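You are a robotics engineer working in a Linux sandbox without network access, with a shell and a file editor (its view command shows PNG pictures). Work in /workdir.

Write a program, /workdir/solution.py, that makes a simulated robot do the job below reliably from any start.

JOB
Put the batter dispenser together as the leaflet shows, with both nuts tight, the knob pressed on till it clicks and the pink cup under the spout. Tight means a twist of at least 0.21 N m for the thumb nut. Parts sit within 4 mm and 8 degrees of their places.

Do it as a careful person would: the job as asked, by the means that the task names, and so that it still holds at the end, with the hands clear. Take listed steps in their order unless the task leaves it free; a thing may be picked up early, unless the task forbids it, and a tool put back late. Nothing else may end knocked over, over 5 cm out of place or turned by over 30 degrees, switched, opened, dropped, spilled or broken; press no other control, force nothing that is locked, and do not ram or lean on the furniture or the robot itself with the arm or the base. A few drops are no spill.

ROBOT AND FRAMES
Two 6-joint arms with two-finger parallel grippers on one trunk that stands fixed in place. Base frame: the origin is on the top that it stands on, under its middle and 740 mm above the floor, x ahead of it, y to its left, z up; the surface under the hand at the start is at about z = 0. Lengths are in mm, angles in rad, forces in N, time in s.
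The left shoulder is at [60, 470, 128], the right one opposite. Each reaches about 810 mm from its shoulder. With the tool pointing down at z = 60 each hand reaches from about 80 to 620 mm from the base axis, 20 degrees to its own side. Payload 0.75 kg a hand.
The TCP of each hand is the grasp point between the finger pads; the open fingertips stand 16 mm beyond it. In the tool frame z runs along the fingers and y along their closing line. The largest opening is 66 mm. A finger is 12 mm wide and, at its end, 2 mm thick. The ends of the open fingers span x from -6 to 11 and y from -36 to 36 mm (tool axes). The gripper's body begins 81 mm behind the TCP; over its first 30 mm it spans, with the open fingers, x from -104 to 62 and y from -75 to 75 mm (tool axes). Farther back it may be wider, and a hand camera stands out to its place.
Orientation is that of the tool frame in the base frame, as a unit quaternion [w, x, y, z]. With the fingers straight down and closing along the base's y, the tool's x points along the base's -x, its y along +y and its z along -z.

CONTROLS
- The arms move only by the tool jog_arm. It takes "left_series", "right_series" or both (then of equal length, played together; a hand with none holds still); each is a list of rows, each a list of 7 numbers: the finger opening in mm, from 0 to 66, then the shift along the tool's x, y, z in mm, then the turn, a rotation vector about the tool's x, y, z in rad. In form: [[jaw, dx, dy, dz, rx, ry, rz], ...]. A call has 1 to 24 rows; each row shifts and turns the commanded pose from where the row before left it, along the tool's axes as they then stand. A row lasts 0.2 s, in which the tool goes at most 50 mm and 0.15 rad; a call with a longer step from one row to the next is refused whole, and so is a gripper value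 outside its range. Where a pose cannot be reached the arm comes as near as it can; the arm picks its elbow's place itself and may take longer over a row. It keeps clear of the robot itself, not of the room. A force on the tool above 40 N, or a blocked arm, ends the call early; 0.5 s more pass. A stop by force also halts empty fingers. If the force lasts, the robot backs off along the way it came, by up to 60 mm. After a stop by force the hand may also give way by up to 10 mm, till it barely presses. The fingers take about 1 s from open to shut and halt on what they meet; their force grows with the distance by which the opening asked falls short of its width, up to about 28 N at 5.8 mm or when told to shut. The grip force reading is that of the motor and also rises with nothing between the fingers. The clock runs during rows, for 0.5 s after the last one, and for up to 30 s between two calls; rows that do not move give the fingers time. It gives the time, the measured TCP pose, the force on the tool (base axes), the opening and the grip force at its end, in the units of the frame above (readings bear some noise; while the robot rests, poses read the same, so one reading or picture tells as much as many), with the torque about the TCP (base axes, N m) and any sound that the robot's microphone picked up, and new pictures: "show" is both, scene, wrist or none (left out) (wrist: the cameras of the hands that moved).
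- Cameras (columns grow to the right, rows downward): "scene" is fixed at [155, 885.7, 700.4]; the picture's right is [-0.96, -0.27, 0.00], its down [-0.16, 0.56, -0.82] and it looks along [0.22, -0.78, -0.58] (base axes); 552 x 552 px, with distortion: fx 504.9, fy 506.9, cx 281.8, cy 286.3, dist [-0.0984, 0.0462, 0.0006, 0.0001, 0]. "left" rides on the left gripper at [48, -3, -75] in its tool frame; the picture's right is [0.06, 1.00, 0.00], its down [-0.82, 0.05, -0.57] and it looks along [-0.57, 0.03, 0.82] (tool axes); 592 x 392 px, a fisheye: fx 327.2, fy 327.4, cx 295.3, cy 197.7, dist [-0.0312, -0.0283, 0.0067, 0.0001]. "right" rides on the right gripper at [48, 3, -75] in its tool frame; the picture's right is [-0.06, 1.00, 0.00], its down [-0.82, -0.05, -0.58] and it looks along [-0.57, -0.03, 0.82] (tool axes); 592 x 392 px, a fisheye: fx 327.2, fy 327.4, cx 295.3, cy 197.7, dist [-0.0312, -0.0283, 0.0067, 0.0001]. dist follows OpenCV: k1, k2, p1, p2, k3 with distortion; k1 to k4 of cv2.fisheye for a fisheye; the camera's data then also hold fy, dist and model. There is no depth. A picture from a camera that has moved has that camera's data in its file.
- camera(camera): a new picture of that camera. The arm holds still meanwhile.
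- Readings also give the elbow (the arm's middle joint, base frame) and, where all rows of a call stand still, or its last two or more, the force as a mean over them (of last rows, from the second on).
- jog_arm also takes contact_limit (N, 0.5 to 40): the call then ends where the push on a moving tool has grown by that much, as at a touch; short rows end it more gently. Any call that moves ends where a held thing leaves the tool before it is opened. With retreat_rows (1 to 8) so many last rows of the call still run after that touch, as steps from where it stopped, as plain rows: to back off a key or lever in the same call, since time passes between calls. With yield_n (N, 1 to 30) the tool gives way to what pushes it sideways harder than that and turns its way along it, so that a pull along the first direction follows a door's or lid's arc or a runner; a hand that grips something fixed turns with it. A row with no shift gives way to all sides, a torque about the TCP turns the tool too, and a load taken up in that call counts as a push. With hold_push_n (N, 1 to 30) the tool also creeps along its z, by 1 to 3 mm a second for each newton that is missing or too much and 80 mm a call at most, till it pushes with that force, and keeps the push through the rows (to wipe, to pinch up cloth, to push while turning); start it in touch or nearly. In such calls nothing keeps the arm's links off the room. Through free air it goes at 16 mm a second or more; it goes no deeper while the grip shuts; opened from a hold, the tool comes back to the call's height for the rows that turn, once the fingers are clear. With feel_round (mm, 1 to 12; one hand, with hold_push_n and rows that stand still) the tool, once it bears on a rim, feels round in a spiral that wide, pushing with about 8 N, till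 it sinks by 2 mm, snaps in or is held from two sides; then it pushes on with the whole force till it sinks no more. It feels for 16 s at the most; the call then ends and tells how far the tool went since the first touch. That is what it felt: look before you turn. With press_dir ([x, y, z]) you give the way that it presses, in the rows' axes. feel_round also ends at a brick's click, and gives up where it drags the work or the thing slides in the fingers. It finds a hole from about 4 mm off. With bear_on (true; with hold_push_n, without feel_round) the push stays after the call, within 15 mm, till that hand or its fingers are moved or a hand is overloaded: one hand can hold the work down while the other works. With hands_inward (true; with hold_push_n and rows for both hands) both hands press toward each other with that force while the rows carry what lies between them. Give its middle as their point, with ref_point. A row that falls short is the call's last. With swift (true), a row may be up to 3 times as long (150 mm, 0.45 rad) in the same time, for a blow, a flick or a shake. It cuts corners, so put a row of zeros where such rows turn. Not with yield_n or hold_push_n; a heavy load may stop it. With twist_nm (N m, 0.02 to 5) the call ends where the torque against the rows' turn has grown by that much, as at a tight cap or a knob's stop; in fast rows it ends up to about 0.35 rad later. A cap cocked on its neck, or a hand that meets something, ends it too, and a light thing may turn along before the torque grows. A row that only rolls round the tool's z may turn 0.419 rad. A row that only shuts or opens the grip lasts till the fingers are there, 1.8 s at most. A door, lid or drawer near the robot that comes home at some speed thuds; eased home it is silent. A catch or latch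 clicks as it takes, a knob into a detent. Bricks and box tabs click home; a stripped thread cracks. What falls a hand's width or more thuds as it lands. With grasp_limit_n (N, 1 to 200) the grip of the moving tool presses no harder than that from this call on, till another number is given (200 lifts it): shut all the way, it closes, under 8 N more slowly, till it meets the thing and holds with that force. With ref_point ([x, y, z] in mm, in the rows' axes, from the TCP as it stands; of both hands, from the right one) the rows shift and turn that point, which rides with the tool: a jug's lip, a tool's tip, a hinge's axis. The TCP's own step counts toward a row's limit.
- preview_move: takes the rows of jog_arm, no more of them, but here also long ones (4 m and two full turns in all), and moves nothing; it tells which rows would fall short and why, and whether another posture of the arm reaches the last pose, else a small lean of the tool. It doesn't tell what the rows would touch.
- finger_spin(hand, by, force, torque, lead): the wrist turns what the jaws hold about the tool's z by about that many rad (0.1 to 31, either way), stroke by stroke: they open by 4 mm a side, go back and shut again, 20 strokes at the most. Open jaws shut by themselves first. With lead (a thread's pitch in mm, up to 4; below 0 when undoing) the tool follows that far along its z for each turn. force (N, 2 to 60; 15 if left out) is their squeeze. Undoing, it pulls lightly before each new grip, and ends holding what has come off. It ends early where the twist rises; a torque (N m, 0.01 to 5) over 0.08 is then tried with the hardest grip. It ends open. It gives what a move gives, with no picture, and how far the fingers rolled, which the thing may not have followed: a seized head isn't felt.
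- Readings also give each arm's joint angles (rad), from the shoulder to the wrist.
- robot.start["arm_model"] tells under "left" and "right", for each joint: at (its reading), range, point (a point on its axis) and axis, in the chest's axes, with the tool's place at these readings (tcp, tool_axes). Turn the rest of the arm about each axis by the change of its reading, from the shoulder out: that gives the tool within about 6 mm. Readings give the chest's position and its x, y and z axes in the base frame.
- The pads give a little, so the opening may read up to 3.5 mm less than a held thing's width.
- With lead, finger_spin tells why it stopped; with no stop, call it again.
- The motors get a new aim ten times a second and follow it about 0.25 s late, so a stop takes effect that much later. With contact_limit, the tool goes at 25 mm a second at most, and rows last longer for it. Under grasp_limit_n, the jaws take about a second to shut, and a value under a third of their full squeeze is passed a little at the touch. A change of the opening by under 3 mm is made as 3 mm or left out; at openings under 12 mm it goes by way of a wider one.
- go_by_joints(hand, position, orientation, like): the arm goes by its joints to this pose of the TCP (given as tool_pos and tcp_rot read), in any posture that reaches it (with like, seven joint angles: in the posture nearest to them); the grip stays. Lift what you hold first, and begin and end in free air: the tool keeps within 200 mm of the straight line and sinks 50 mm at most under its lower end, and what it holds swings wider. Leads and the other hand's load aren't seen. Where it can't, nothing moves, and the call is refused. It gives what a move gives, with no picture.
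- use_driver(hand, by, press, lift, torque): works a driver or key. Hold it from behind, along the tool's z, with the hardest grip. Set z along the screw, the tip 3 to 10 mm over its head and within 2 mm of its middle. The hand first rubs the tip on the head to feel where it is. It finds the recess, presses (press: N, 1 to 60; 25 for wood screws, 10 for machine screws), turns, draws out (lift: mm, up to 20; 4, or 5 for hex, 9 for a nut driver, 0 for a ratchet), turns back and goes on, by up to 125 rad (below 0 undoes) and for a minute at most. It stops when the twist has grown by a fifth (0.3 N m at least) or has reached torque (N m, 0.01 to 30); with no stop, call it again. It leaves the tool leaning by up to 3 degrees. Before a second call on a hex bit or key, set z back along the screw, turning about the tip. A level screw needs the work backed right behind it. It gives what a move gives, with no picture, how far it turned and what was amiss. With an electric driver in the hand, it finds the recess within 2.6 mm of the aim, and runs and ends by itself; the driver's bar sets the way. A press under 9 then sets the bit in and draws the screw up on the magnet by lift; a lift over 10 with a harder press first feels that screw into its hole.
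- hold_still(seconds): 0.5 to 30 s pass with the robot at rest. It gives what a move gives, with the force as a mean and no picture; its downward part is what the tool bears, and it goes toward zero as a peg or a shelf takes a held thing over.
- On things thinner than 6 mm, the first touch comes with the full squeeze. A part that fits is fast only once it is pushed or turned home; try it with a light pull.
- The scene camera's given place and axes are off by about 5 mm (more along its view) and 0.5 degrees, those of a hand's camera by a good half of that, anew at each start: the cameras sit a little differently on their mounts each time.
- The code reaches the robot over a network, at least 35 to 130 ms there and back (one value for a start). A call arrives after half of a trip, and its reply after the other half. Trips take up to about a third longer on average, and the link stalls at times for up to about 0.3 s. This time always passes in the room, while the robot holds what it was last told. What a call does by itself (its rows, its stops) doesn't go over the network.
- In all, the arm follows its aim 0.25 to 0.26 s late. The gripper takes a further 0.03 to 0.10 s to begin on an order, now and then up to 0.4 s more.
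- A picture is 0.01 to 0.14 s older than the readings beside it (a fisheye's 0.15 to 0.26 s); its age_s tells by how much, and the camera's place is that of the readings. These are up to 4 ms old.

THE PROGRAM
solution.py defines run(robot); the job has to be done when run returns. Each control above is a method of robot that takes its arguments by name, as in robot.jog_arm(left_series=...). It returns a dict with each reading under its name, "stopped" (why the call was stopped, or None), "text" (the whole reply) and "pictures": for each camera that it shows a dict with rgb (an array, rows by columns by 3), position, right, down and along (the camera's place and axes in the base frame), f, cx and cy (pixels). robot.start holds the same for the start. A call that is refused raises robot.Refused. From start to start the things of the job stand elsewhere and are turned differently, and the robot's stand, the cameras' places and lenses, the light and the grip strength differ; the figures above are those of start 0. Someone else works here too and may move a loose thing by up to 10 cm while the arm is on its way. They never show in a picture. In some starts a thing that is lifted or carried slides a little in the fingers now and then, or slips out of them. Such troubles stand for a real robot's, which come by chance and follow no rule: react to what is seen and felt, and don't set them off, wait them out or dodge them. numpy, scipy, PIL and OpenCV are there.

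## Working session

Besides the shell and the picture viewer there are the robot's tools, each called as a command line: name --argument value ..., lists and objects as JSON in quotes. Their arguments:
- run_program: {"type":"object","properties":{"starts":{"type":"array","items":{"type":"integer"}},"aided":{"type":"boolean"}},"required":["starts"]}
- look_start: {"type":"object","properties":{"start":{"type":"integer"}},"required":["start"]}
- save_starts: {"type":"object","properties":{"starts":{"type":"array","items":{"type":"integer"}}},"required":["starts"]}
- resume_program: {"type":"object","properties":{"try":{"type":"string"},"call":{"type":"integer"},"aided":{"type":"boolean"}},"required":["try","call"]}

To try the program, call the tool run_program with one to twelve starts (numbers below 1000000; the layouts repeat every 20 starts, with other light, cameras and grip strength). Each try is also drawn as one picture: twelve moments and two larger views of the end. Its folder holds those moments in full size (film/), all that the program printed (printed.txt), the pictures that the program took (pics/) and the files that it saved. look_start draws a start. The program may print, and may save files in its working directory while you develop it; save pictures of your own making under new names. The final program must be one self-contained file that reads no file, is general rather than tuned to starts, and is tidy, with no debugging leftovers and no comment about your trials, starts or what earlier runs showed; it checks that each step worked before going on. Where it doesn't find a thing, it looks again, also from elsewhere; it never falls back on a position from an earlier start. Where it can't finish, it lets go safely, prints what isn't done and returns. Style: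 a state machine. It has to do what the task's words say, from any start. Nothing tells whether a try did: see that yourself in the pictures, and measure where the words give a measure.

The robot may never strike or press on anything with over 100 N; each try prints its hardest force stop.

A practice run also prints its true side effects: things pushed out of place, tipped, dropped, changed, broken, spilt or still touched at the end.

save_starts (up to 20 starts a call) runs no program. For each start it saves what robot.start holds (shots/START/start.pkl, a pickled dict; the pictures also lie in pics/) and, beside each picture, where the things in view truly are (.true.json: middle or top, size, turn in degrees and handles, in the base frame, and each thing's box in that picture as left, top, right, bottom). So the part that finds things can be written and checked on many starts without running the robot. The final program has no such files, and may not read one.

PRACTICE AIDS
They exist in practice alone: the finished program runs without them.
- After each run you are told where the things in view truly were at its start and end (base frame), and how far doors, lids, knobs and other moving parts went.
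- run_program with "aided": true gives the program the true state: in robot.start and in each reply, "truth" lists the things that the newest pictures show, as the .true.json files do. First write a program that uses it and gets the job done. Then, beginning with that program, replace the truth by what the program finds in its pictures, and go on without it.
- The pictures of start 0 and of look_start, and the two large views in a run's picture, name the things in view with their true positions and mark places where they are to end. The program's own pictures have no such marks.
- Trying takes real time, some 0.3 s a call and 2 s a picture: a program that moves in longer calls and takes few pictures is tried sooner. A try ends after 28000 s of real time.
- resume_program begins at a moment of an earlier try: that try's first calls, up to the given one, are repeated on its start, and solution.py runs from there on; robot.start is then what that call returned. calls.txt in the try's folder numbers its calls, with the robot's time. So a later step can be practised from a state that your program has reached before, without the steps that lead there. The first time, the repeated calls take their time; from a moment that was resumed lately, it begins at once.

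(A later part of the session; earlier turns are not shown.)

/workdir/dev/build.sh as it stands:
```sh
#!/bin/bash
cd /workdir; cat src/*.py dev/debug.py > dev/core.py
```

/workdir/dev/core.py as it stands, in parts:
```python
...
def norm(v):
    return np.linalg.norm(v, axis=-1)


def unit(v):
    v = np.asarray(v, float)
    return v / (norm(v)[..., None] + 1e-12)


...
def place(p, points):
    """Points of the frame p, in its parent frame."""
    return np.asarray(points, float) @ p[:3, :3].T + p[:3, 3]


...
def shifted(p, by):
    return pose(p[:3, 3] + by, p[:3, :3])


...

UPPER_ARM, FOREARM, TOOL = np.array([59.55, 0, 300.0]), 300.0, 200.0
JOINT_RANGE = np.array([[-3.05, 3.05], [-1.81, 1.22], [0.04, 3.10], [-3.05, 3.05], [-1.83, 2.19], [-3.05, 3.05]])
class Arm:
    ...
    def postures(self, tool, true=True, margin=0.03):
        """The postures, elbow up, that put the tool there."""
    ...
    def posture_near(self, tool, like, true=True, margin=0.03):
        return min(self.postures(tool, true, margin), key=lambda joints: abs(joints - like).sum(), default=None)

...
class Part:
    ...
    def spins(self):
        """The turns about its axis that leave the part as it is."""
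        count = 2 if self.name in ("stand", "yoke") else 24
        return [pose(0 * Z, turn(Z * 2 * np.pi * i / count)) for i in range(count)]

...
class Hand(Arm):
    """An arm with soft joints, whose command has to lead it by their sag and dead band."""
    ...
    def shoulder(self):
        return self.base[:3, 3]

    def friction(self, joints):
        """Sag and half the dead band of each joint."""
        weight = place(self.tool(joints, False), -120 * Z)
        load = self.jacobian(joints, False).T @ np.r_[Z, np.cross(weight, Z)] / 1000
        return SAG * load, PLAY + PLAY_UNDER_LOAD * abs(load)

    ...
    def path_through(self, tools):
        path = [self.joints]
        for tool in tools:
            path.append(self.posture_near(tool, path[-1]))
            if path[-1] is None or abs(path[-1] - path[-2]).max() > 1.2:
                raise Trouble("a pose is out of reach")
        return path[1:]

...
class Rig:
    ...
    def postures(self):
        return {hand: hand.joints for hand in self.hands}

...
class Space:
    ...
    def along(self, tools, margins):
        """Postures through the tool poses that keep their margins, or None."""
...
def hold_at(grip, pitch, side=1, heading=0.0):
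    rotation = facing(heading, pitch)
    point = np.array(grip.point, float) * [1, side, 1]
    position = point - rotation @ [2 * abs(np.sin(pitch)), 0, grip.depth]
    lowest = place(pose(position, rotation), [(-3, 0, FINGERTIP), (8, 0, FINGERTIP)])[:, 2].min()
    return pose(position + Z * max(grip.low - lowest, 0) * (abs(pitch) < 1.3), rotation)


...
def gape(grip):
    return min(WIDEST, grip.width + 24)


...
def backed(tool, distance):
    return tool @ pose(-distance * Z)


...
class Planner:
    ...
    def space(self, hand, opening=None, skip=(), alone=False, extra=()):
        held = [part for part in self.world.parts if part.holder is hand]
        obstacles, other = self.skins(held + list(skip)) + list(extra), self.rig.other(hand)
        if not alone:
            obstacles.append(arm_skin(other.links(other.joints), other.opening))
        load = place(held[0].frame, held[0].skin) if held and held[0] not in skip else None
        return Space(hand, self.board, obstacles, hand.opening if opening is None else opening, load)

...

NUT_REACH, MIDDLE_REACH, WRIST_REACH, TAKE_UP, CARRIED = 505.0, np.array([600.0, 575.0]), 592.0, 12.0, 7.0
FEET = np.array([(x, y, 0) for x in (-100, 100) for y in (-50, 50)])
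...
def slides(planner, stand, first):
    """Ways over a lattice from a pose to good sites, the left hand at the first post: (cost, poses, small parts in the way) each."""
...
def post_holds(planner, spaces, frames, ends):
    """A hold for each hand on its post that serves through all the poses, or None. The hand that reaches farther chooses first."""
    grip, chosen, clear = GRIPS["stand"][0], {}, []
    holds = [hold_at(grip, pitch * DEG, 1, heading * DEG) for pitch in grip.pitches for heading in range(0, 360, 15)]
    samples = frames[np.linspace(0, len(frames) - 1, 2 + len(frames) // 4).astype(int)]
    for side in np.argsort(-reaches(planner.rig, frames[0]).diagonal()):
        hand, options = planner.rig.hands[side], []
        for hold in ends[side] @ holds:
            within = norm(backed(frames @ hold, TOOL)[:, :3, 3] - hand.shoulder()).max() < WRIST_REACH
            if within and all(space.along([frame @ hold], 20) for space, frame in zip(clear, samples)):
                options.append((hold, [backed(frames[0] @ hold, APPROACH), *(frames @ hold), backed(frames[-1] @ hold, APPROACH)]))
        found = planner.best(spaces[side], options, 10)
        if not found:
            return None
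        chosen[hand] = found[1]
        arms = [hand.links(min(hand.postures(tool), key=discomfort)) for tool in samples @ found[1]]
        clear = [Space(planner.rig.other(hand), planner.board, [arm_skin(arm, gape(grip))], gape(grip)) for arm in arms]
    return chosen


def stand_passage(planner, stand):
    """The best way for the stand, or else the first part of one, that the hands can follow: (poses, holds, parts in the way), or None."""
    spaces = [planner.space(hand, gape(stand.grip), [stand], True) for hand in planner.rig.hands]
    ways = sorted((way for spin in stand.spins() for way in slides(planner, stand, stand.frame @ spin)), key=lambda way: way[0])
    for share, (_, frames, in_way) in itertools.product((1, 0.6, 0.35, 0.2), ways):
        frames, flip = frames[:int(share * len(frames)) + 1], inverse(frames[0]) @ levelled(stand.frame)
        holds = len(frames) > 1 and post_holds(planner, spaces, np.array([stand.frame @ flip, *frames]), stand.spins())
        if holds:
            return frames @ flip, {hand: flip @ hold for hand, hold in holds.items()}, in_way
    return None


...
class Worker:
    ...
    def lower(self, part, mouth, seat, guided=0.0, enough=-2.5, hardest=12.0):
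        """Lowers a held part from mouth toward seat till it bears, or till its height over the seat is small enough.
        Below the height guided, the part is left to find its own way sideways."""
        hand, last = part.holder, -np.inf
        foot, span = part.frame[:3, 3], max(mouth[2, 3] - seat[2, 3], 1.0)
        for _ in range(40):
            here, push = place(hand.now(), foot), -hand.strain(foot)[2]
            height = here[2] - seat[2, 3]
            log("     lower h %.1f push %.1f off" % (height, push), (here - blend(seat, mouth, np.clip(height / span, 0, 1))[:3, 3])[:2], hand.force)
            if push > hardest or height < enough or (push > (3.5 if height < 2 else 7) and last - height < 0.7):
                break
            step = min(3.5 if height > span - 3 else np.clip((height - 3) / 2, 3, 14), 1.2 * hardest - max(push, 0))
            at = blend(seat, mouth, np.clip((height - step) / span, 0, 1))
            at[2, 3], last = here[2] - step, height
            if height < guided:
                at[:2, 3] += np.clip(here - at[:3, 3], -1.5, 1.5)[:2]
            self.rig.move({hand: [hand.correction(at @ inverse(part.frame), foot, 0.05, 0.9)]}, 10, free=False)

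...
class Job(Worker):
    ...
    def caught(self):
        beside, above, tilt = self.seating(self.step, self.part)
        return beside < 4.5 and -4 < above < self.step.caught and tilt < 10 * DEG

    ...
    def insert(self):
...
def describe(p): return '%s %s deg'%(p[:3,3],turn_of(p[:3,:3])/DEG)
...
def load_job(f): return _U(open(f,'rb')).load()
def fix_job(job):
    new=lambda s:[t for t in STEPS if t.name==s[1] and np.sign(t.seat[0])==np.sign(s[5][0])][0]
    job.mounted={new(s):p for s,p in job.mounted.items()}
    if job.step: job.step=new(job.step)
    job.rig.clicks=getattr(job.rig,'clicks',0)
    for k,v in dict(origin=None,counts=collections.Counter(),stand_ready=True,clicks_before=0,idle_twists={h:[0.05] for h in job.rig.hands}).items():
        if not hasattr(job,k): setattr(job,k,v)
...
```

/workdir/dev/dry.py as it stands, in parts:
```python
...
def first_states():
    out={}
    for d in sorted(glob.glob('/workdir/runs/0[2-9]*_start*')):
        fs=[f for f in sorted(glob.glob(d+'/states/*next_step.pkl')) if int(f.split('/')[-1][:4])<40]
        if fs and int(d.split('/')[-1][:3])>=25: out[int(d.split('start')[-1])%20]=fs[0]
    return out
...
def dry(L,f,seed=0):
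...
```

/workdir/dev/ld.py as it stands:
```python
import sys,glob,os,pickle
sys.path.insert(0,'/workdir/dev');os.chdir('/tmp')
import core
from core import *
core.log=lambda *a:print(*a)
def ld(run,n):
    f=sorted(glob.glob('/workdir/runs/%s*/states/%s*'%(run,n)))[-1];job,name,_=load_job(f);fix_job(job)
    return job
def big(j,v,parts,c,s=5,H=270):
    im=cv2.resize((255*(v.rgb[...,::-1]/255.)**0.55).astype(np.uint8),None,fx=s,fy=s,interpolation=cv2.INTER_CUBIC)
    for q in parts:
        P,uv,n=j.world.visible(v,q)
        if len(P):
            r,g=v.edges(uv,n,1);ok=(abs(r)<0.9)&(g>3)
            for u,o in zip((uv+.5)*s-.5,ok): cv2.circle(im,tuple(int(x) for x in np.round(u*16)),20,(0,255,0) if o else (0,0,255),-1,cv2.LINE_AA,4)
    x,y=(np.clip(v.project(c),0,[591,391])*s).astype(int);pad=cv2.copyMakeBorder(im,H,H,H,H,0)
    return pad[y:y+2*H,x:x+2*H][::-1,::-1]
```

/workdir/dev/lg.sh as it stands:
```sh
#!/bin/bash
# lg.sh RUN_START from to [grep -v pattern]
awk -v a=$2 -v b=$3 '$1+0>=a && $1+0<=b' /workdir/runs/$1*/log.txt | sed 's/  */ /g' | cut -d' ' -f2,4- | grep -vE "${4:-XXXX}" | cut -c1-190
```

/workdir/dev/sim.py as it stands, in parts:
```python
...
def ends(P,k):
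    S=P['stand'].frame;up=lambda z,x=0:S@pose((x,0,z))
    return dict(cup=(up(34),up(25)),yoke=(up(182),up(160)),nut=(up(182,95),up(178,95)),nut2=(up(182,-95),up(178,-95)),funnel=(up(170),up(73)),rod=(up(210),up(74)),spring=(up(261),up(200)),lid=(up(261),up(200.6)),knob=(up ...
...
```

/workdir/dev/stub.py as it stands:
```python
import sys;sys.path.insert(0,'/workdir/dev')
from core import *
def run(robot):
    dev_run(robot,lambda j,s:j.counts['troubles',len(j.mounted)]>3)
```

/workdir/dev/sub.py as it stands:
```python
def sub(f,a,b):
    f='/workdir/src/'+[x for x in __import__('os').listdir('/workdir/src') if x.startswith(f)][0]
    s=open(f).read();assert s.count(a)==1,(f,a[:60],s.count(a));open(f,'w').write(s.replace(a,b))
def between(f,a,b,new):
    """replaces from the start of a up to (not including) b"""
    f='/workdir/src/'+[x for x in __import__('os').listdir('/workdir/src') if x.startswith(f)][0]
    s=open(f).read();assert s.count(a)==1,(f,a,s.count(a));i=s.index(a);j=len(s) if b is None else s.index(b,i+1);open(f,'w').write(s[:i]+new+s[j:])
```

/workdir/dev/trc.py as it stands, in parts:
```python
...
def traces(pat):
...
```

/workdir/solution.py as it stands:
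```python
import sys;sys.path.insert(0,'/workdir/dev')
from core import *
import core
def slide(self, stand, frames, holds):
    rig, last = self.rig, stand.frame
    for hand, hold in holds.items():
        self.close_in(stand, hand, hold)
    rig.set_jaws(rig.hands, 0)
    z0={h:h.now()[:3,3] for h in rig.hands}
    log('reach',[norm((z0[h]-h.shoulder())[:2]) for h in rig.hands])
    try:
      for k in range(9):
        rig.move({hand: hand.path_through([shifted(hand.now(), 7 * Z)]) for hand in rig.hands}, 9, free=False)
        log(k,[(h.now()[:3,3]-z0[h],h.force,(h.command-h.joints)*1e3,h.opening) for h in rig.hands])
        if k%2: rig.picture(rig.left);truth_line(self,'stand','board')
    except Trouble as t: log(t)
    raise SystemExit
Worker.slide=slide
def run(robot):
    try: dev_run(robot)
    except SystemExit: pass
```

```bash
cd /workdir; cat dev/trc.py; python3 - <<'E'
import sys;sys.path.insert(0,'dev')
import numpy as np
np.set_printoptions(precision=1,suppress=True,linewidth=200)
exec(open('dev/trc.py').read())
from core import *
h=Hand('right',-1)
for t in traces('034_start104'):
    if 666<=t['n']<=690 and t['hand']=='right':
        sag,play=h.friction(t['q'])
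        print(t['n'],np.round(t['q'],2).tolist(),'dc',(t['c']-t['c0'])*1e3,'dq',(t['q']-t['q0'])*1e3,'err-sag',(t['c']-t['q']-sag)[:3]*1e3,'drift',t['drift'][:3]*1e3,'play',play[:3]*1e3,t['f'])
E
```

```text
import pickle,glob,sys
exec(open('/workdir/dev/ld.py').read())
H={'left':Hand('left',1),'right':Hand('right',-1)}
def traces(pat):
    out=[]
    for f in sorted(glob.glob('/workdir/runs/%s*/trace.pkl'%pat)):
        with open(f,'rb') as s:
            while True:
                try: d=pickle.load(s)
                except EOFError: break
                h=H[d['hand']];d['run']=f.split('/')[-2];J=h.jacobian(d['q'],False);p=h.tool(d['q'],False)[:3,3]
                F=np.array(d['f']);T=np.array(d['t'])
                d['tau']=J[:3].T@F/1000+J[3:].T@(T+np.cross(p,F)/1000)
                d['sag'],d['play']=h.friction(d['q']);d['g']=d['sag']/(SAG+1e-9)
                out.append(d)
    return out
666 [1.02, 0.32, 0.69, -0.0, 1.37, 0.01] dc [  421.8   310.  -1040.3  -168.    772.1   227.1] dq [  422.8   261.2 -1024.9  -183.1   768.5   231.6] err-sag [  1.5  41.5 -16.4] drift [3.3 9.7 4.2] play [ 2.  18.8  5.1] [-4.5, -6.2, -7.7]
670 [1.02, 0.36, 0.68, -0.0, 1.38, 0.01] dc [ 1.5 27.8  9.4 -0.   0.1 -0. ] dq [ 3.1 39.1 -8.5  1.1 11.9 -1.3] err-sag [ 0.2 29.2  5.3] drift [ 0.1 20.7 -9. ] play [ 2.  19.2  5.1] [-3.7, -6.8, -6.6]
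671 [1.02, 0.37, 0.66, -0.0, 1.39, 0.01] dc [ 0.   6.2 -0.  -0.   0.  -0. ] dq [  0.5  14.9 -16.3  -0.9  12.1   0.1] err-sag [-0.3 20.7 21.6] drift [-0.6 11.6 -9. ] play [ 2.  19.3  5.1] [-0.9, -0.8, 0.3]
672 [1.03, 0.37, 0.67, -0.0, 1.38, 0.01] dc [ 0.   6.2 -0.  -0.   0.  -0. ] dq [  0.3   0.1  14.8   0.1 -13.1  -0.1] err-sag [-0.6 26.8  6.8] drift [-0.6  2.9 -9. ] play [ 2.  19.4  5.1] [1.8, 1.4, 2.6]
673 [1.02, 0.37, 0.68, -0.0, 1.38, 0.01] dc [-1.9  5.7 13.  -0.   0.1 -0. ] dq [-0.2  0.4  5.2  1.   1.  -0. ] err-sag [-2.4 32.2 14.6] drift [-0.6  2.9 -9. ] play [ 2.  19.4  5.1] [-0.8, 0.6, 0.7]
676 [1.02, 0.46, 0.45, -0.0, 1.52, -0.0] dc [  -0.1   86.4 -245.6    1.2  138.5  -15. ] dq [   0.6   82.4 -226.1   -1.1  135.6  -10.9] err-sag [-2.2 34.8 -4.3] drift [-0.5  2.9 -9. ] play [ 2.  19.3  4.9] [-4.6, -6.4, -6.7]
680 [1.02, 0.33, 0.69, -0.02, 1.36, 0.01] dc [  -2.  -165.8  240.9  -13.1 -161.3   15.2] dq [   0.6 -131.6  237.9  -14.7 -154.5   11.2] err-sag [-3.9 -2.4  2.7] drift [-0.5 13.6 -0.8] play [ 2.  19.   5.1] [4.2, 7.1, 5.3]
684 [1.03, 0.34, 0.7, -0.01, 1.36, 0.01] dc [11.7 43.6 15.8 -0.   0.1 -0. ] dq [ 6.5 11.7 13.9  3.   3.8  4.2] err-sag [ 2.9 30.9  2.5] drift [-0.5 16.1 -2.1] play [ 2.  19.1  5.1] [-2.2, -2.9, -3.7]
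685 [1.03, 0.34, 0.72, -0.01, 1.35, 0.01] dc [ 0.   6.2 -0.  -0.   0.  -0. ] dq [  0.3   0.3  14.9   0.1 -14.4   0. ] err-sag [  2.6  36.9 -12.3] drift [ 0.5 12.4 -2.5] play [ 2.  19.2  5.2] [1.2, 2.5, 2.7]
686 [1.03, 0.34, 0.73, -0.02, 1.36, 0.01] dc [  0.  -41.4  25.   -0.    0.   -0. ] dq [ 1.8 -2.1  9.2 -3.7 14.3 -0.1] err-sag [ 0.8 -2.5  3.5] drift [ 0.5 12.4 -2.5] play [ 2.  19.2  5.1] [4.8, 7.4, 4.1]
687 [1.02, 0.23, 0.97, 0.0, 1.18, 0.02] dc [ -10.7 -107.1  240.5   15.3 -185.6   12.2] dq [  -8.1 -108.2  240.7   18.  -185.2    5.1] err-sag [-1.8 -1.8  3.7] drift [ 0.5 13.4 -2.5] play [ 2.  18.9  5.3] [4.5, 6.1, 4.6]
688 [1.02, 0.24, 0.98, 0.0, 1.17, 0.02] dc [-3.9 54.3  6.1  0.   0.1 -0. ] dq [-1.6 16.1  9.2 -1.9 -6.2  6.9] err-sag [-4.1 36.7  0.7] drift [ 0.5 16.6 -2.5] play [ 2.  19.1  5.4] [-1.0, -0.3, 1.1]
689 [1.02, 0.27, 0.98, -0.0, 1.17, 0.03] dc [-2.6 18.4  8.9  0.   0.1 -0. ] dq [-2.9 21.9  2.8 -0.2  4.2  2. ] err-sag [-3.8 33.4  6.8] drift [ 0.5 16.6 -4.4] play [ 2.  19.3  5.4] [-1.8, -0.8, 0.2]
690 [1.02, 0.29, 0.98, 0.0, 1.17, 0.03] dc [-0.1 19.1  3.7 -0.   0.1 -0. ] dq [-0.6 20.8  1.9  2.1  0.1 -0. ] err-sag [-3.3 32.1  8.6] drift [ 0.5 14.5 -4.4] play [ 2.  19.5  5.4] [-1.7, -1.7, -1.7]
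```

```bash
cd /workdir; export OMP_NUM_THREADS=1; cat > /tmp/c.py <<'E'
exec(open('/workdir/dev/dry.py').read().split("if __name__")[0])
F=first_states()
for L in (19,):
  j,name,_=load_job(F[L]);fix_job(j);P=j.planner;stand=j.stand;grip=stand.grip
  print(F[L],describe(stand.frame))
  hands=j.rig.hands
  spaces=[P.space(hand,gape(grip),[stand],True) for hand in hands]
  holds=[(pitch,heading,hold_at(grip,pitch*DEG,1,heading*DEG)) for pitch in grip.pitches for heading in range(0,360,15)]
  for s in stand.spins():
    fr=stand.frame@s
    for sp,end in zip(spaces,stand.spins()):
       print(sp.hand.name,place(fr@end,POST_SPAN*X),[(a,b,round(norm(backed(fr@end@h,TOOL)[:3,3]-sp.hand.shoulder())),round(sp.gap(sp.along([fr@end@h],0)[0]))) for a,b,h in holds if sp.along([backed(fr@end@h,APPROACH),fr@end@h],10)][:24])
    for c,fr,w in itertools.islice(slides(P,stand,stand.frame@s),20):
      print(round(c,1),' '.join('(%.0f %.0f %.0f)'%(f[0,3],f[1,3],np.arctan2(f[1,0],f[0,0])/DEG) for f in fr[:7]))
E
python3 /tmp/c.py
```

```text
/workdir/runs/034_start119/states/0028_next_step.pkl [527.7 -41.1   8.4] [  4.9  -0.1 171. ] deg
left [434.1 -26.3  13.9] [(25, 120, 595, 50), (25, 135, 591, 50), (25, 150, 594, 50), (35, 90, 595, 50), (35, 105, 575, 50), (35, 120, 562, 50), (35, 135, 557, 50), (35, 150, 560, 50), (35, 165, 572, 50), (35, 180, 591, 50), (45, 90, 573, 50), (45, 105, 548, 50), (45, 120, 531, 50), (45, 135, 524, 50), (45, 150, 528, 50), (45, 165, 544, 50), (45, 180, 568, 50), (45, 195, 599, 48), (55, 75, 591, 50), (55, 90, 554, 50), (55, 105, 523, 50), (55, 120, 502, 50), (55, 135, 493, 50), (55, 150, 499, 50)]
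right [621.4 -55.9   3. ] [(45, 30, 602, 45), (45, 45, 596, 46), (45, 60, 602, 42), (55, 15, 593, 33), (55, 30, 573, 33), (55, 45, 566, 34), (55, 60, 573, 27), (55, 75, 593, 28), (65, 60, 549, 21), (65, 75, 572, 25), (75, 0, 593, 34), (75, 75, 555, 25), (75, 90, 593, 27)]
4.8 (528 -41 171) (528 -41 161) (528 -41 151) (528 -41 141) (528 -26 131) (513 -11 121) (498 4 121)
5.1 (528 -41 171) (528 -41 161) (528 -41 151) (528 -41 141) (528 -26 131) (513 -11 121) (498 4 121)
5.6 (528 -41 171) (528 -41 161) (528 -41 151) (528 -41 141) (528 -26 131) (513 -11 121) (498 4 121)
5.7 (528 -41 171) (528 -41 161) (528 -41 151) (528 -41 141) (528 -26 131) (513 -11 121) (498 4 121)
5.8 (528 -41 171) (528 -41 161) (528 -41 151) (528 -41 141) (528 -26 131) (513 -11 121) (498 4 121)
6.5 (528 -41 171) (528 -41 161) (528 -41 151) (528 -41 141) (528 -26 131) (513 -11 121) (498 4 121)
6.6 (528 -41 171) (513 -41 171) (498 -41 171) (483 -41 171) (468 -41 171) (453 -41 -179) (438 -41 -179)
6.8 (528 -41 171) (528 -41 161) (528 -41 151) (528 -41 141) (528 -26 131) (513 -11 121) (498 4 121)
7.0 (528 -41 171) (528 -41 161) (528 -41 151) (528 -41 141) (528 -26 131) (513 -11 121) (498 4 121)
7.0 (528 -41 171) (528 -41 161) (528 -41 151) (528 -41 141) (528 -26 131) (513 -11 121) (498 4 121)
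7.1 (528 -41 171) (513 -41 171) (498 -41 171) (483 -41 171) (468 -41 171) (453 -41 -179) (438 -41 -179)
7.4 (528 -41 171) (528 -41 161) (528 -41 151) (528 -41 141) (528 -26 131) (513 -11 121) (498 4 121)
7.8 (528 -41 171) (528 -41 161) (528 -41 151) (528 -41 141) (528 -26 131) (513 -11 121) (498 4 121)
8.0 (528 -41 171) (513 -41 171) (498 -41 171) (483 -41 171) (468 -41 171) (453 -41 -179) (438 -41 -179)
8.7 (528 -41 171) (513 -41 171) (498 -41 171) (483 -41 171) (468 -41 171) (453 -41 -179) (438 -41 -179)
8.8 (528 -41 171) (528 -41 161) (528 -41 151) (528 -41 141) (528 -26 131) (513 -11 121) (498 4 121)
8.8 (528 -41 171) (528 -41 161) (528 -41 151) (528 -41 141) (528 -26 131) (513 -11 121) (498 4 121)
8.9 (528 -41 171) (513 -41 171) (498 -41 171) (483 -41 171) (468 -41 171) (453 -41 -179) (438 -41 -179)
8.9 (528 -41 171) (513 -41 171) (498 -41 171) (483 -41 171) (468 -41 171) (453 -41 -179) (438 -41 -179)
9.0 (528 -41 171) (513 -41 171) (498 -41 171) (483 -41 171) (468 -41 171) (453 -41 -179) (438 -41 -179)
left [621.4 -55.9   3. ] [(75, 315, 596, 26)]
right [434.1 -26.3  13.9] [(25, 195, 577, 41), (25, 210, 564, 40), (25, 225, 556, 30), (25, 240, 553, 24), (25, 255, 557, 35), (25, 270, 566, 22), (25, 285, 580, 29), (35, 180, 577, 50), (35, 195, 553, 43), (35, 210, 534, 40), (35, 225, 522, 30), (35, 240, 519, 13), (35, 255, 524, 28), (35, 270, 538, 18), (35, 285, 558, 12), (35, 300, 582, 11), (45, 180, 560, 50), (45, 195, 530, 48), (45, 210, 505, 40), (45, 225, 490, 30), (45, 240, 486, 12), (45, 255, 493, 13), (45, 270, 510, 14), (55, 165, 585, 50)]
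6.5 (528 -41 -9) (513 -26 -9) (498 -11 -9) (483 4 -9) (468 19 1) (453 19 1) (438 19 1)
7.4 (528 -41 -9) (513 -26 -9) (498 -11 -9) (483 4 -9) (468 19 1) (453 19 1) (438 19 1)
7.7 (528 -41 -9) (513 -26 -9) (498 -11 -9) (483 4 -9) (468 19 1) (453 19 1) (438 19 1)
7.8 (528 -41 -9) (513 -26 -9) (498 -11 -9) (483 4 -9) (468 19 1) (453 19 1) (438 19 1)
8.0 (528 -41 -9) (513 -26 -9) (498 -11 -9) (483 4 -9) (468 19 1) (453 19 1) (438 19 1)
8.1 (528 -41 -9) (513 -26 -9) (498 -11 -9) (483 4 -9) (468 19 1) (453 19 1) (438 19 1)
9.0 (528 -41 -9) (513 -26 -9) (498 -11 -9) (483 4 -9) (468 19 1) (453 19 1) (438 19 1)
9.1 (528 -41 -9) (513 -26 -9) (498 -11 -9) (483 4 -9) (468 19 1) (453 19 1) (438 19 1)
9.4 (528 -41 -9) (528 -26 -19) (528 -11 -29) (528 -11 -39) (528 -11 -49) (513 4 -59) (498 4 -59)
9.5 (528 -41 -9) (513 -26 -9) (498 -11 -9) (483 4 -9) (468 19 1) (453 19 1) (438 19 1)
9.6 (528 -41 -9) (513 -26 -9) (498 -11 -9) (483 4 -9) (468 19 1) (453 19 1) (438 19 1)
9.7 (528 -41 -9) (513 -26 -9) (498 -11 -9) (483 4 -9) (468 19 1) (453 19 1) (438 19 1)
10.2 (528 -41 -9) (513 -26 -9) (498 -11 -9) (483 4 -9) (468 19 1) (453 19 1) (438 19 1)
10.2 (528 -41 -9) (513 -26 -9) (498 -11 -9) (483 4 -9) (468 19 1) (453 19 1) (438 19 1)
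10.2 (528 -41 -9) (513 -26 -9) (498 -11 -9) (483 4 -9) (468 19 1) (453 19 1) (438 19 1)
10.3 (528 -41 -9) (528 -26 -19) (528 -11 -29) (528 -11 -39) (528 -11 -49) (513 4 -59) (498 4 -59)
10.5 (528 -41 -9) (513 -26 -9) (498 -11 -9) (483 4 -9) (468 19 1) (453 19 1) (438 19 1)
10.8 (528 -41 -9) (528 -26 -19) (528 -11 -29) (528 -11 -39) (528 -11 -49) (513 4 -59) (498 4 -59)
11.2 (528 -41 -9) (513 -26 -9) (498 -11 -9) (483 4 -9) (468 19 1) (453 19 1) (438 19 1)
11.9 (528 -41 -9) (528 -26 -19) (528 -11 -29) (528 -11 -39) (528 -11 -49) (513 4 -59) (498 4 -59)
```

```bash
cd /workdir; export OMP_NUM_THREADS=1; cat > /tmp/c.py <<'E'
exec(open('/workdir/dev/dry.py').read().split("if __name__")[0])
F=first_states()
for L in (19,):
  j,name,_=load_job(F[L]);fix_job(j);P=j.planner;stand=j.stand;grip=stand.grip
  hands=j.rig.hands;ends=stand.spins()
  spaces=[P.space(hand,gape(grip),[stand],True) for hand in hands]
  ways=list(slides(P,stand,stand.frame))
  for k in (0,6):
    fr=ways[k][1]
    for a,b in ((55,30),(55,45),(55,60),(65,60),(65,75),(75,75),(45,45)):
      h=ends[1]@hold_at(grip,a*DEG,1,b*DEG);row=[]
      for f in fr[:8]:
        q=min(hands[1].postures(f@h),key=discomfort,default=None);qb=min(hands[1].postures(backed(f@h,APPROACH)),key=discomfort,default=None)
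        row.append('-' if q is None or qb is None else '%.0f/%.0f(%.2f)'%(spaces[1].gap(q),spaces[1].gap(qb),q[4]))
      print(k,a,b,' '.join(row))
    for n in (2,3,4,5,6): print(n,post_holds(P,spaces,np.array([stand.frame,*fr[:n]]),ends) is not None)
E
python3 /tmp/c.py
```

```text
0 55 30 28/12(0.62) 19/19(0.74) 18/18(0.89) 6/6(1.06) 6/11(1.29) 12/48(1.54) - -
0 55 45 29/12(0.50) 23/5(0.51) 15/-1(0.60) 5/13(0.74) 3/3(0.95) -5/29(1.17) 6/44(1.20) 37/50(1.44)
0 55 60 24/24(0.61) 21/12(0.48) 15/-5(0.42) 8/-14(0.48) 0/6(0.65) -10/9(0.86) -12/24(0.89) 17/50(1.12)
0 65 60 13/7(0.40) -6/-6(0.20) -11/-9(0.15) -17/-18(0.33) -14/-12(0.56) -21/8(0.81) -12/24(0.85) 20/50(1.10)
0 65 75 22/15(0.73) 22/-4(0.51) 12/-5(0.30) -9/-9(0.09) -21/-20(0.23) -12/-11(0.49) -20/1(0.53) 0/33(0.79)
0 75 75 22/14(-0.64) 22/-7(-0.45) 12/-17(-0.29) -9/-23(-0.21) -36/-23(-0.29) -15/-11(-0.51) -23/1(-0.55) 3/34(-0.79)
0 45 45 40/32(0.86) 32/23(0.82) 22/13(0.86) 13/13(0.94) 19/23(1.10) -4/32(1.27) 6/45(1.30) 34/50(1.51)
2 True
3 True
4 False
5 False
6 False
6 55 30 28/12(0.62) 20/16(0.60) 12/12(0.58) 7/14(0.56) 5/5(0.56) 8/8(0.43) 1/1(0.42) -7/8(0.42)
6 55 45 29/12(0.50) 23/4(0.46) 16/-5(0.43) 9/-10(0.40) 2/-1(0.37) 4/-3(0.38) -2/8(0.35) -2/2(0.32)
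6 55 60 24/24(0.61) 19/19(0.57) 13/10(0.52) 8/-2(0.48) 2/-13(0.45) 5/-10(0.58) 0/-20(0.54) -4/-13(0.51)
6 65 60 13/7(0.40) 2/1(0.37) -10/-6(0.34) -17/-7(0.31) -21/-13(0.29) -19/-11(0.47) -22/-20(0.45) -23/-14(0.42)
6 65 75 22/15(0.73) 17/1(0.70) 13/-9(0.67) 8/-11(0.64) 1/-13(0.62) 5/-13(0.79) -10/-13(0.77) -22/-13(0.75)
6 75 75 22/14(-0.64) 17/1(-0.62) 12/-13(-0.61) 7/-23(-0.60) 1/-20(-0.60) 4/-22(-0.76) -10/-19(-0.74) -23/-15(-0.73)
6 45 45 40/32(0.86) 31/23(0.80) 23/14(0.75) 14/6(0.71) 6/-1(0.68) 9/0(0.68) 8/8(0.65) 12/18(0.62)
2 True
3 True
4 False
5 False
6 False
```

```bash
cd /workdir; python3 - <<'E'
exec(open('dev/sub.py').read())
sub('70',"""        path = [self.joints]
        for tool in tools:
            path.append(self.posture_near(tool, path[-1]))
""","""        \"\"\"Postures through some tool poses, which may lie a trifle beyond the stretched arm.\"\"\"
        path = [self.joints]
        for tool in tools:
            stretch = place(tool, -TOOL * Z) - self.shoulder()
            path.append(self.posture_near(shifted(tool, -np.clip(norm(stretch) - STRETCHED, 0, 10) * unit(stretch)), path[-1]))
""")
sub('40',"UPPER_ARM, FOREARM, TOOL = np.array([59.55, 0, 300.0]), 300.0, 200.0","UPPER_ARM, FOREARM, TOOL, STRETCHED = np.array([59.55, 0, 300.0]), 300.0, 200.0, 604.5")
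sub('82',"NUT_REACH, MIDDLE_REACH, WRIST_REACH, TAKE_UP, CARRIED = 505.0, np.array([600.0, 575.0]), 592.0, 12.0, 7.0","NUT_REACH, MIDDLE_REACH, TAKE_UP, CARRIED = 505.0, np.array([600.0, 575.0]), 12.0, 7.0")
sub('82',"< WRIST_REACH","< STRETCHED - 5")
sub('82',"(1, 0.6, 0.35, 0.2)","(1, 0.6, 0.35, 0.2, 0.12)")
sub('86',"""            if push > hardest or height < enough or (push > (3.5 if height < 2 else 7) and last - height < 0.7):
                break
            step = min(3.5 if height > span - 3 else np.clip((height - 3) / 2, 3, 14), 1.2 * hardest - max(push, 0))
""","""            if height < enough or push > 1.45 * hardest or (push > min(hardest, 3.5 if height < 2 else 7) and last - height < 0.7):
                break
            step = min(3.5 if height > span - 3 else np.clip((height - 3) / 2, 3, 14), max(1.2 * hardest - max(push, 0), 1.5))
""")
sub('90',"return beside < 4.5 and -4","return beside < max(4.5, 2 * self.step.play) and -4")
E
dev/build.sh; export OMP_NUM_THREADS=1; (time python3 /tmp/a.py 19,13,1 ) 2>&1 | tail -9;  dev/lg.sh 034_start119 225 420 'support 0.[0-3]' | cut -c1-170 | grep -v "lower h" | head -90
```

```text
19 5s [] [45, 35] (528 -41 171|700) (528 -41 161|687) (528 -41 151|673) (528 -41 141|658)
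13 1s ['nut'] [45, 25] (461 -129 4|679) (461 -114 -6|651) (461 -99 -16|625) (446 -84 -26|594) (446 -69 -36|579) (446 -69 -46|569) (446 -69 -56|568) (431 -69 -56|559) (416 -69 -56|551) (401 -69 -66|543) (386 -54 -76|527) (386 -39 -76|515) (371 -24 -76|494)
1 1s ['nut', 'spring'] [45, 35] (514 -96 178|671) (514 -111 168|671) (529 -126 158|681) (529 -126 148|673) (529 -126 138|669) (529 -126 128|667) (514 -111 118|648) (499 -96 118|626) (484 -81 118|605) (469 -66 118|584) (454 -66 118|575) (439 -51 108|558) (424 -36 118|539) (409 -36 118|528) (394 -36 118|517) (379 -36 118|507) (364 -36 118|499)

real	0m8.493s
user	0m8.232s
sys	0m0.141s
225 STATE ready_stand the cup in the ring
229 stand bonus 0.00 support 0.85 968 [351.2 13.2 107.3] tilt 0
229 stand [351.4 13.2 12. ] [-0. -0. 67.6] deg reach -9
229 STATE next_step the cup in the ring
233 TROUBLE the cup is not in sight
233 STATE recover the cup in the ring
233 STATE survey the cup in the ring
261 follow stand 5 0.74 3525 [86. 83. 61. 76. 85. 79. 90. 86. 40. 83. 84. 88. 36. 24. 28. 14. 34. 31. 35. 24. 24. 17. 31. 27.]
261 lid bonus 0.15 support 0.84 709 [ 222.3 -304.5 25.8] tilt 0
261 lid bonus 0.15 support 0.84 710 [ 222.2 -304.5 25.8] tilt 0
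261 lid bonus 0.14 support 0.83 709 [ 222.2 -304.4 25.9] tilt 0
261 lid bonus 0.12 support 0.45 979 [ 222.4 -304.5 15.1] tilt 179
261 yoke bonus 0.04 support 0.78 1522 [310.7 318.1 27. ] tilt 0
261 yoke bonus 0.04 support 0.78 1523 [310.7 318. 27. ] tilt 0
261 yoke bonus 0.04 support 0.78 1522 [310.7 318.1 26.9] tilt 0
261 yoke bonus 0.03 support 0.51 1496 [310.7 318. 27.2] tilt 1
261 funnel bonus 0.15 support 0.68 1237 [ 423.7 -321.8 80.6] tilt 0
261 funnel bonus 0.09 support 0.69 1236 [ 423.4 -321.6 80.4] tilt 0
261 cup bonus 0.11 support 0.76 405 [ 215. -175.2 26.8] tilt 0
261 cup bonus 0.11 support 0.76 410 [ 215. -175.3 26.8] tilt 1
261 cup bonus 0.11 support 0.77 408 [ 214.9 -175.2 26.9] tilt 1
261 cup bonus 0.11 support 0.78 408 [ 214.9 -175.3 27.2] tilt 1
261 cup bonus 0.10 support 0.53 305 [ 218.7 -172.2 27.2] tilt 172
261 knob bonus 0.18 support 0.80 333 [332. 225.9 24.2] tilt 3
261 knob bonus 0.18 support 0.78 329 [332. 225.8 24.1] tilt 3
261 knob bonus 0.18 support 0.75 329 [332.5 225.9 23.7] tilt 7
261 knob bonus 0.18 support 0.75 328 [331.8 225.7 24.3] tilt 2
261 knob bonus 0.17 support 0.79 336 [331.4 226. 24.3] tilt 1
261 rod bonus 0.07 support 0.73 918 [ 451.9 -145.7 106.2] tilt 0
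261 rod bonus 0.04 support 0.74 924 [ 451.9 -145.6 106.1] tilt 0
261 rod bonus 0.03 support 0.46 441 [406.2 -32.3 17.3] tilt 89
261 nut bonus 0.19 support 0.67 340 [461.5 257.3 19. ] tilt 8
261 nut bonus 0.18 support 0.65 340 [461.8 256.8 19.3] tilt 13
261 nut bonus 0.18 support 0.65 341 [461.9 256.9 18.9] tilt 12
261 nut bonus 0.18 support 0.67 338 [462. 256.9 18.8] tilt 12
261 nut bonus 0.16 support 0.65 336 [460.7 257.8 19.6] tilt 3
261 nut bonus 0.09 support 0.83 304 [225.2 116.4 18.7] tilt 4
261 nut bonus 0.09 support 0.82 301 [225.3 116.4 18.7] tilt 4
261 nut bonus 0.09 support 0.81 304 [225.6 116.2 18.7] tilt 7
261 nut bonus 0.09 support 0.81 301 [225.1 116.6 18.8] tilt 3
261 nut bonus 0.08 support 0.52 419 [224.8 116.7 24.1] tilt 173
261 STATE next_step the cup in the ring
266 cup bonus 0.00 support 0.64 426 [ 216.5 -174.1 27.1] tilt 0
266 cup bonus 0.00 support 0.63 428 [ 216.5 -174.1 27. ] tilt 0
266 cup bonus 0.00 support 0.40 283 [ 219.1 -171.6 27.7] tilt 174
266 cup bonus 0.00 support 0.64 426 [ 216.5 -174.1 27.1] tilt 0
266 cup bonus 0.00 support 0.64 426 [ 216.5 -174.1 27.1] tilt 0
266 STATE assess the cup in the ring
266 STATE choose_grasp the cup in the ring
266 plan right 0.34 pitch 0 None
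266 STATE pick the cup in the ring
270 follow cup 5 0.93 313 [93.]
274 follow cup 5 0.89 374 [89.]
280 grip opening 44.2
282 follow cup 5 0.71 329 [71.]
282 follow cup 24 0.72 328 [72.]
282 in hand [ 0.9 0.2 29. ] [-179.7 -0.1 -0.6] deg
282 STATE approach the cup in the ring
286 follow cup 5 0.79 386 [78. 87. 77. 68.]
286 in hand [ 0.7 0.2 28.6] [-179.5 -0.1 -0.8] deg
288 lined up miss 0.69 [-0.2 -0.7 -0.3] [ 0.4 -1.2 -0. ] deg
290 follow cup 5 0.76 401 [79. 61. 79. 64.]
290 in hand [ 0.7 0.2 28.7] [-179.5 -0.1 -0.8] deg
300 lined up miss 0.45 [-0.3 -0.3 0.5] [ 0.3 0.2 -0.3] deg
300 STATE insert the cup in the ring
306 follow cup 5 0.64 378 [66. 51. 80. 64.]
306 follow cup 24 0.67 377 [69. 52. 81. 63.]
306 in hand [ 1.3 1. 28.3] [178.9 0.1 3.6] deg
306 seating [ 1.2 -0.2 1.6]
306 STATE release the cup in the ring
308 STATE check the cup in the ring
310 TRUTH dispenser stand [351.0, 9.0, 103.0] -113.0 0 [12.0, 193.0]
310 TRUTH small pink cup [350.0, 9.0, 53.0] 157.0 0 [38.0, 68.0]
310 follow cup 5 0.81 443 [95. 48. 83. 65.]
310 check cup 0.8 [ 1.1 -0.3 0. ]
310 STATE step_done the cup in the ring
310 STATE next_step the cup in the ring
314 yoke bonus 0.00 support 0.88 960 [310.2 317.7 27.2] tilt 0
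314 STATE assess the yoke on the posts
314 STATE choose_grasp the yoke on the posts
314 plan left 0.46 pitch 15 None
314 STATE pick the yoke on the posts
318 follow yoke 5 0.95 473 [95.]
323 follow yoke 5 0.98 511 [98.]
329 grip opening 13.3
331 follow yoke 5 0.93 409 [93.]
331 in hand [ 2. 53. 15.] [ -0.1 -165.5 -0.1] deg
331 STATE approach the yoke on the posts
335 follow yoke 5 0.89 857 [96. 83. 90. 77.]
335 in hand [ 2. 53.1 14.9] [ 0. -165.6 -0. ] deg
```

```bash
cd /workdir; cp dev/stub.py solution.py
```

```text
(no output)
```

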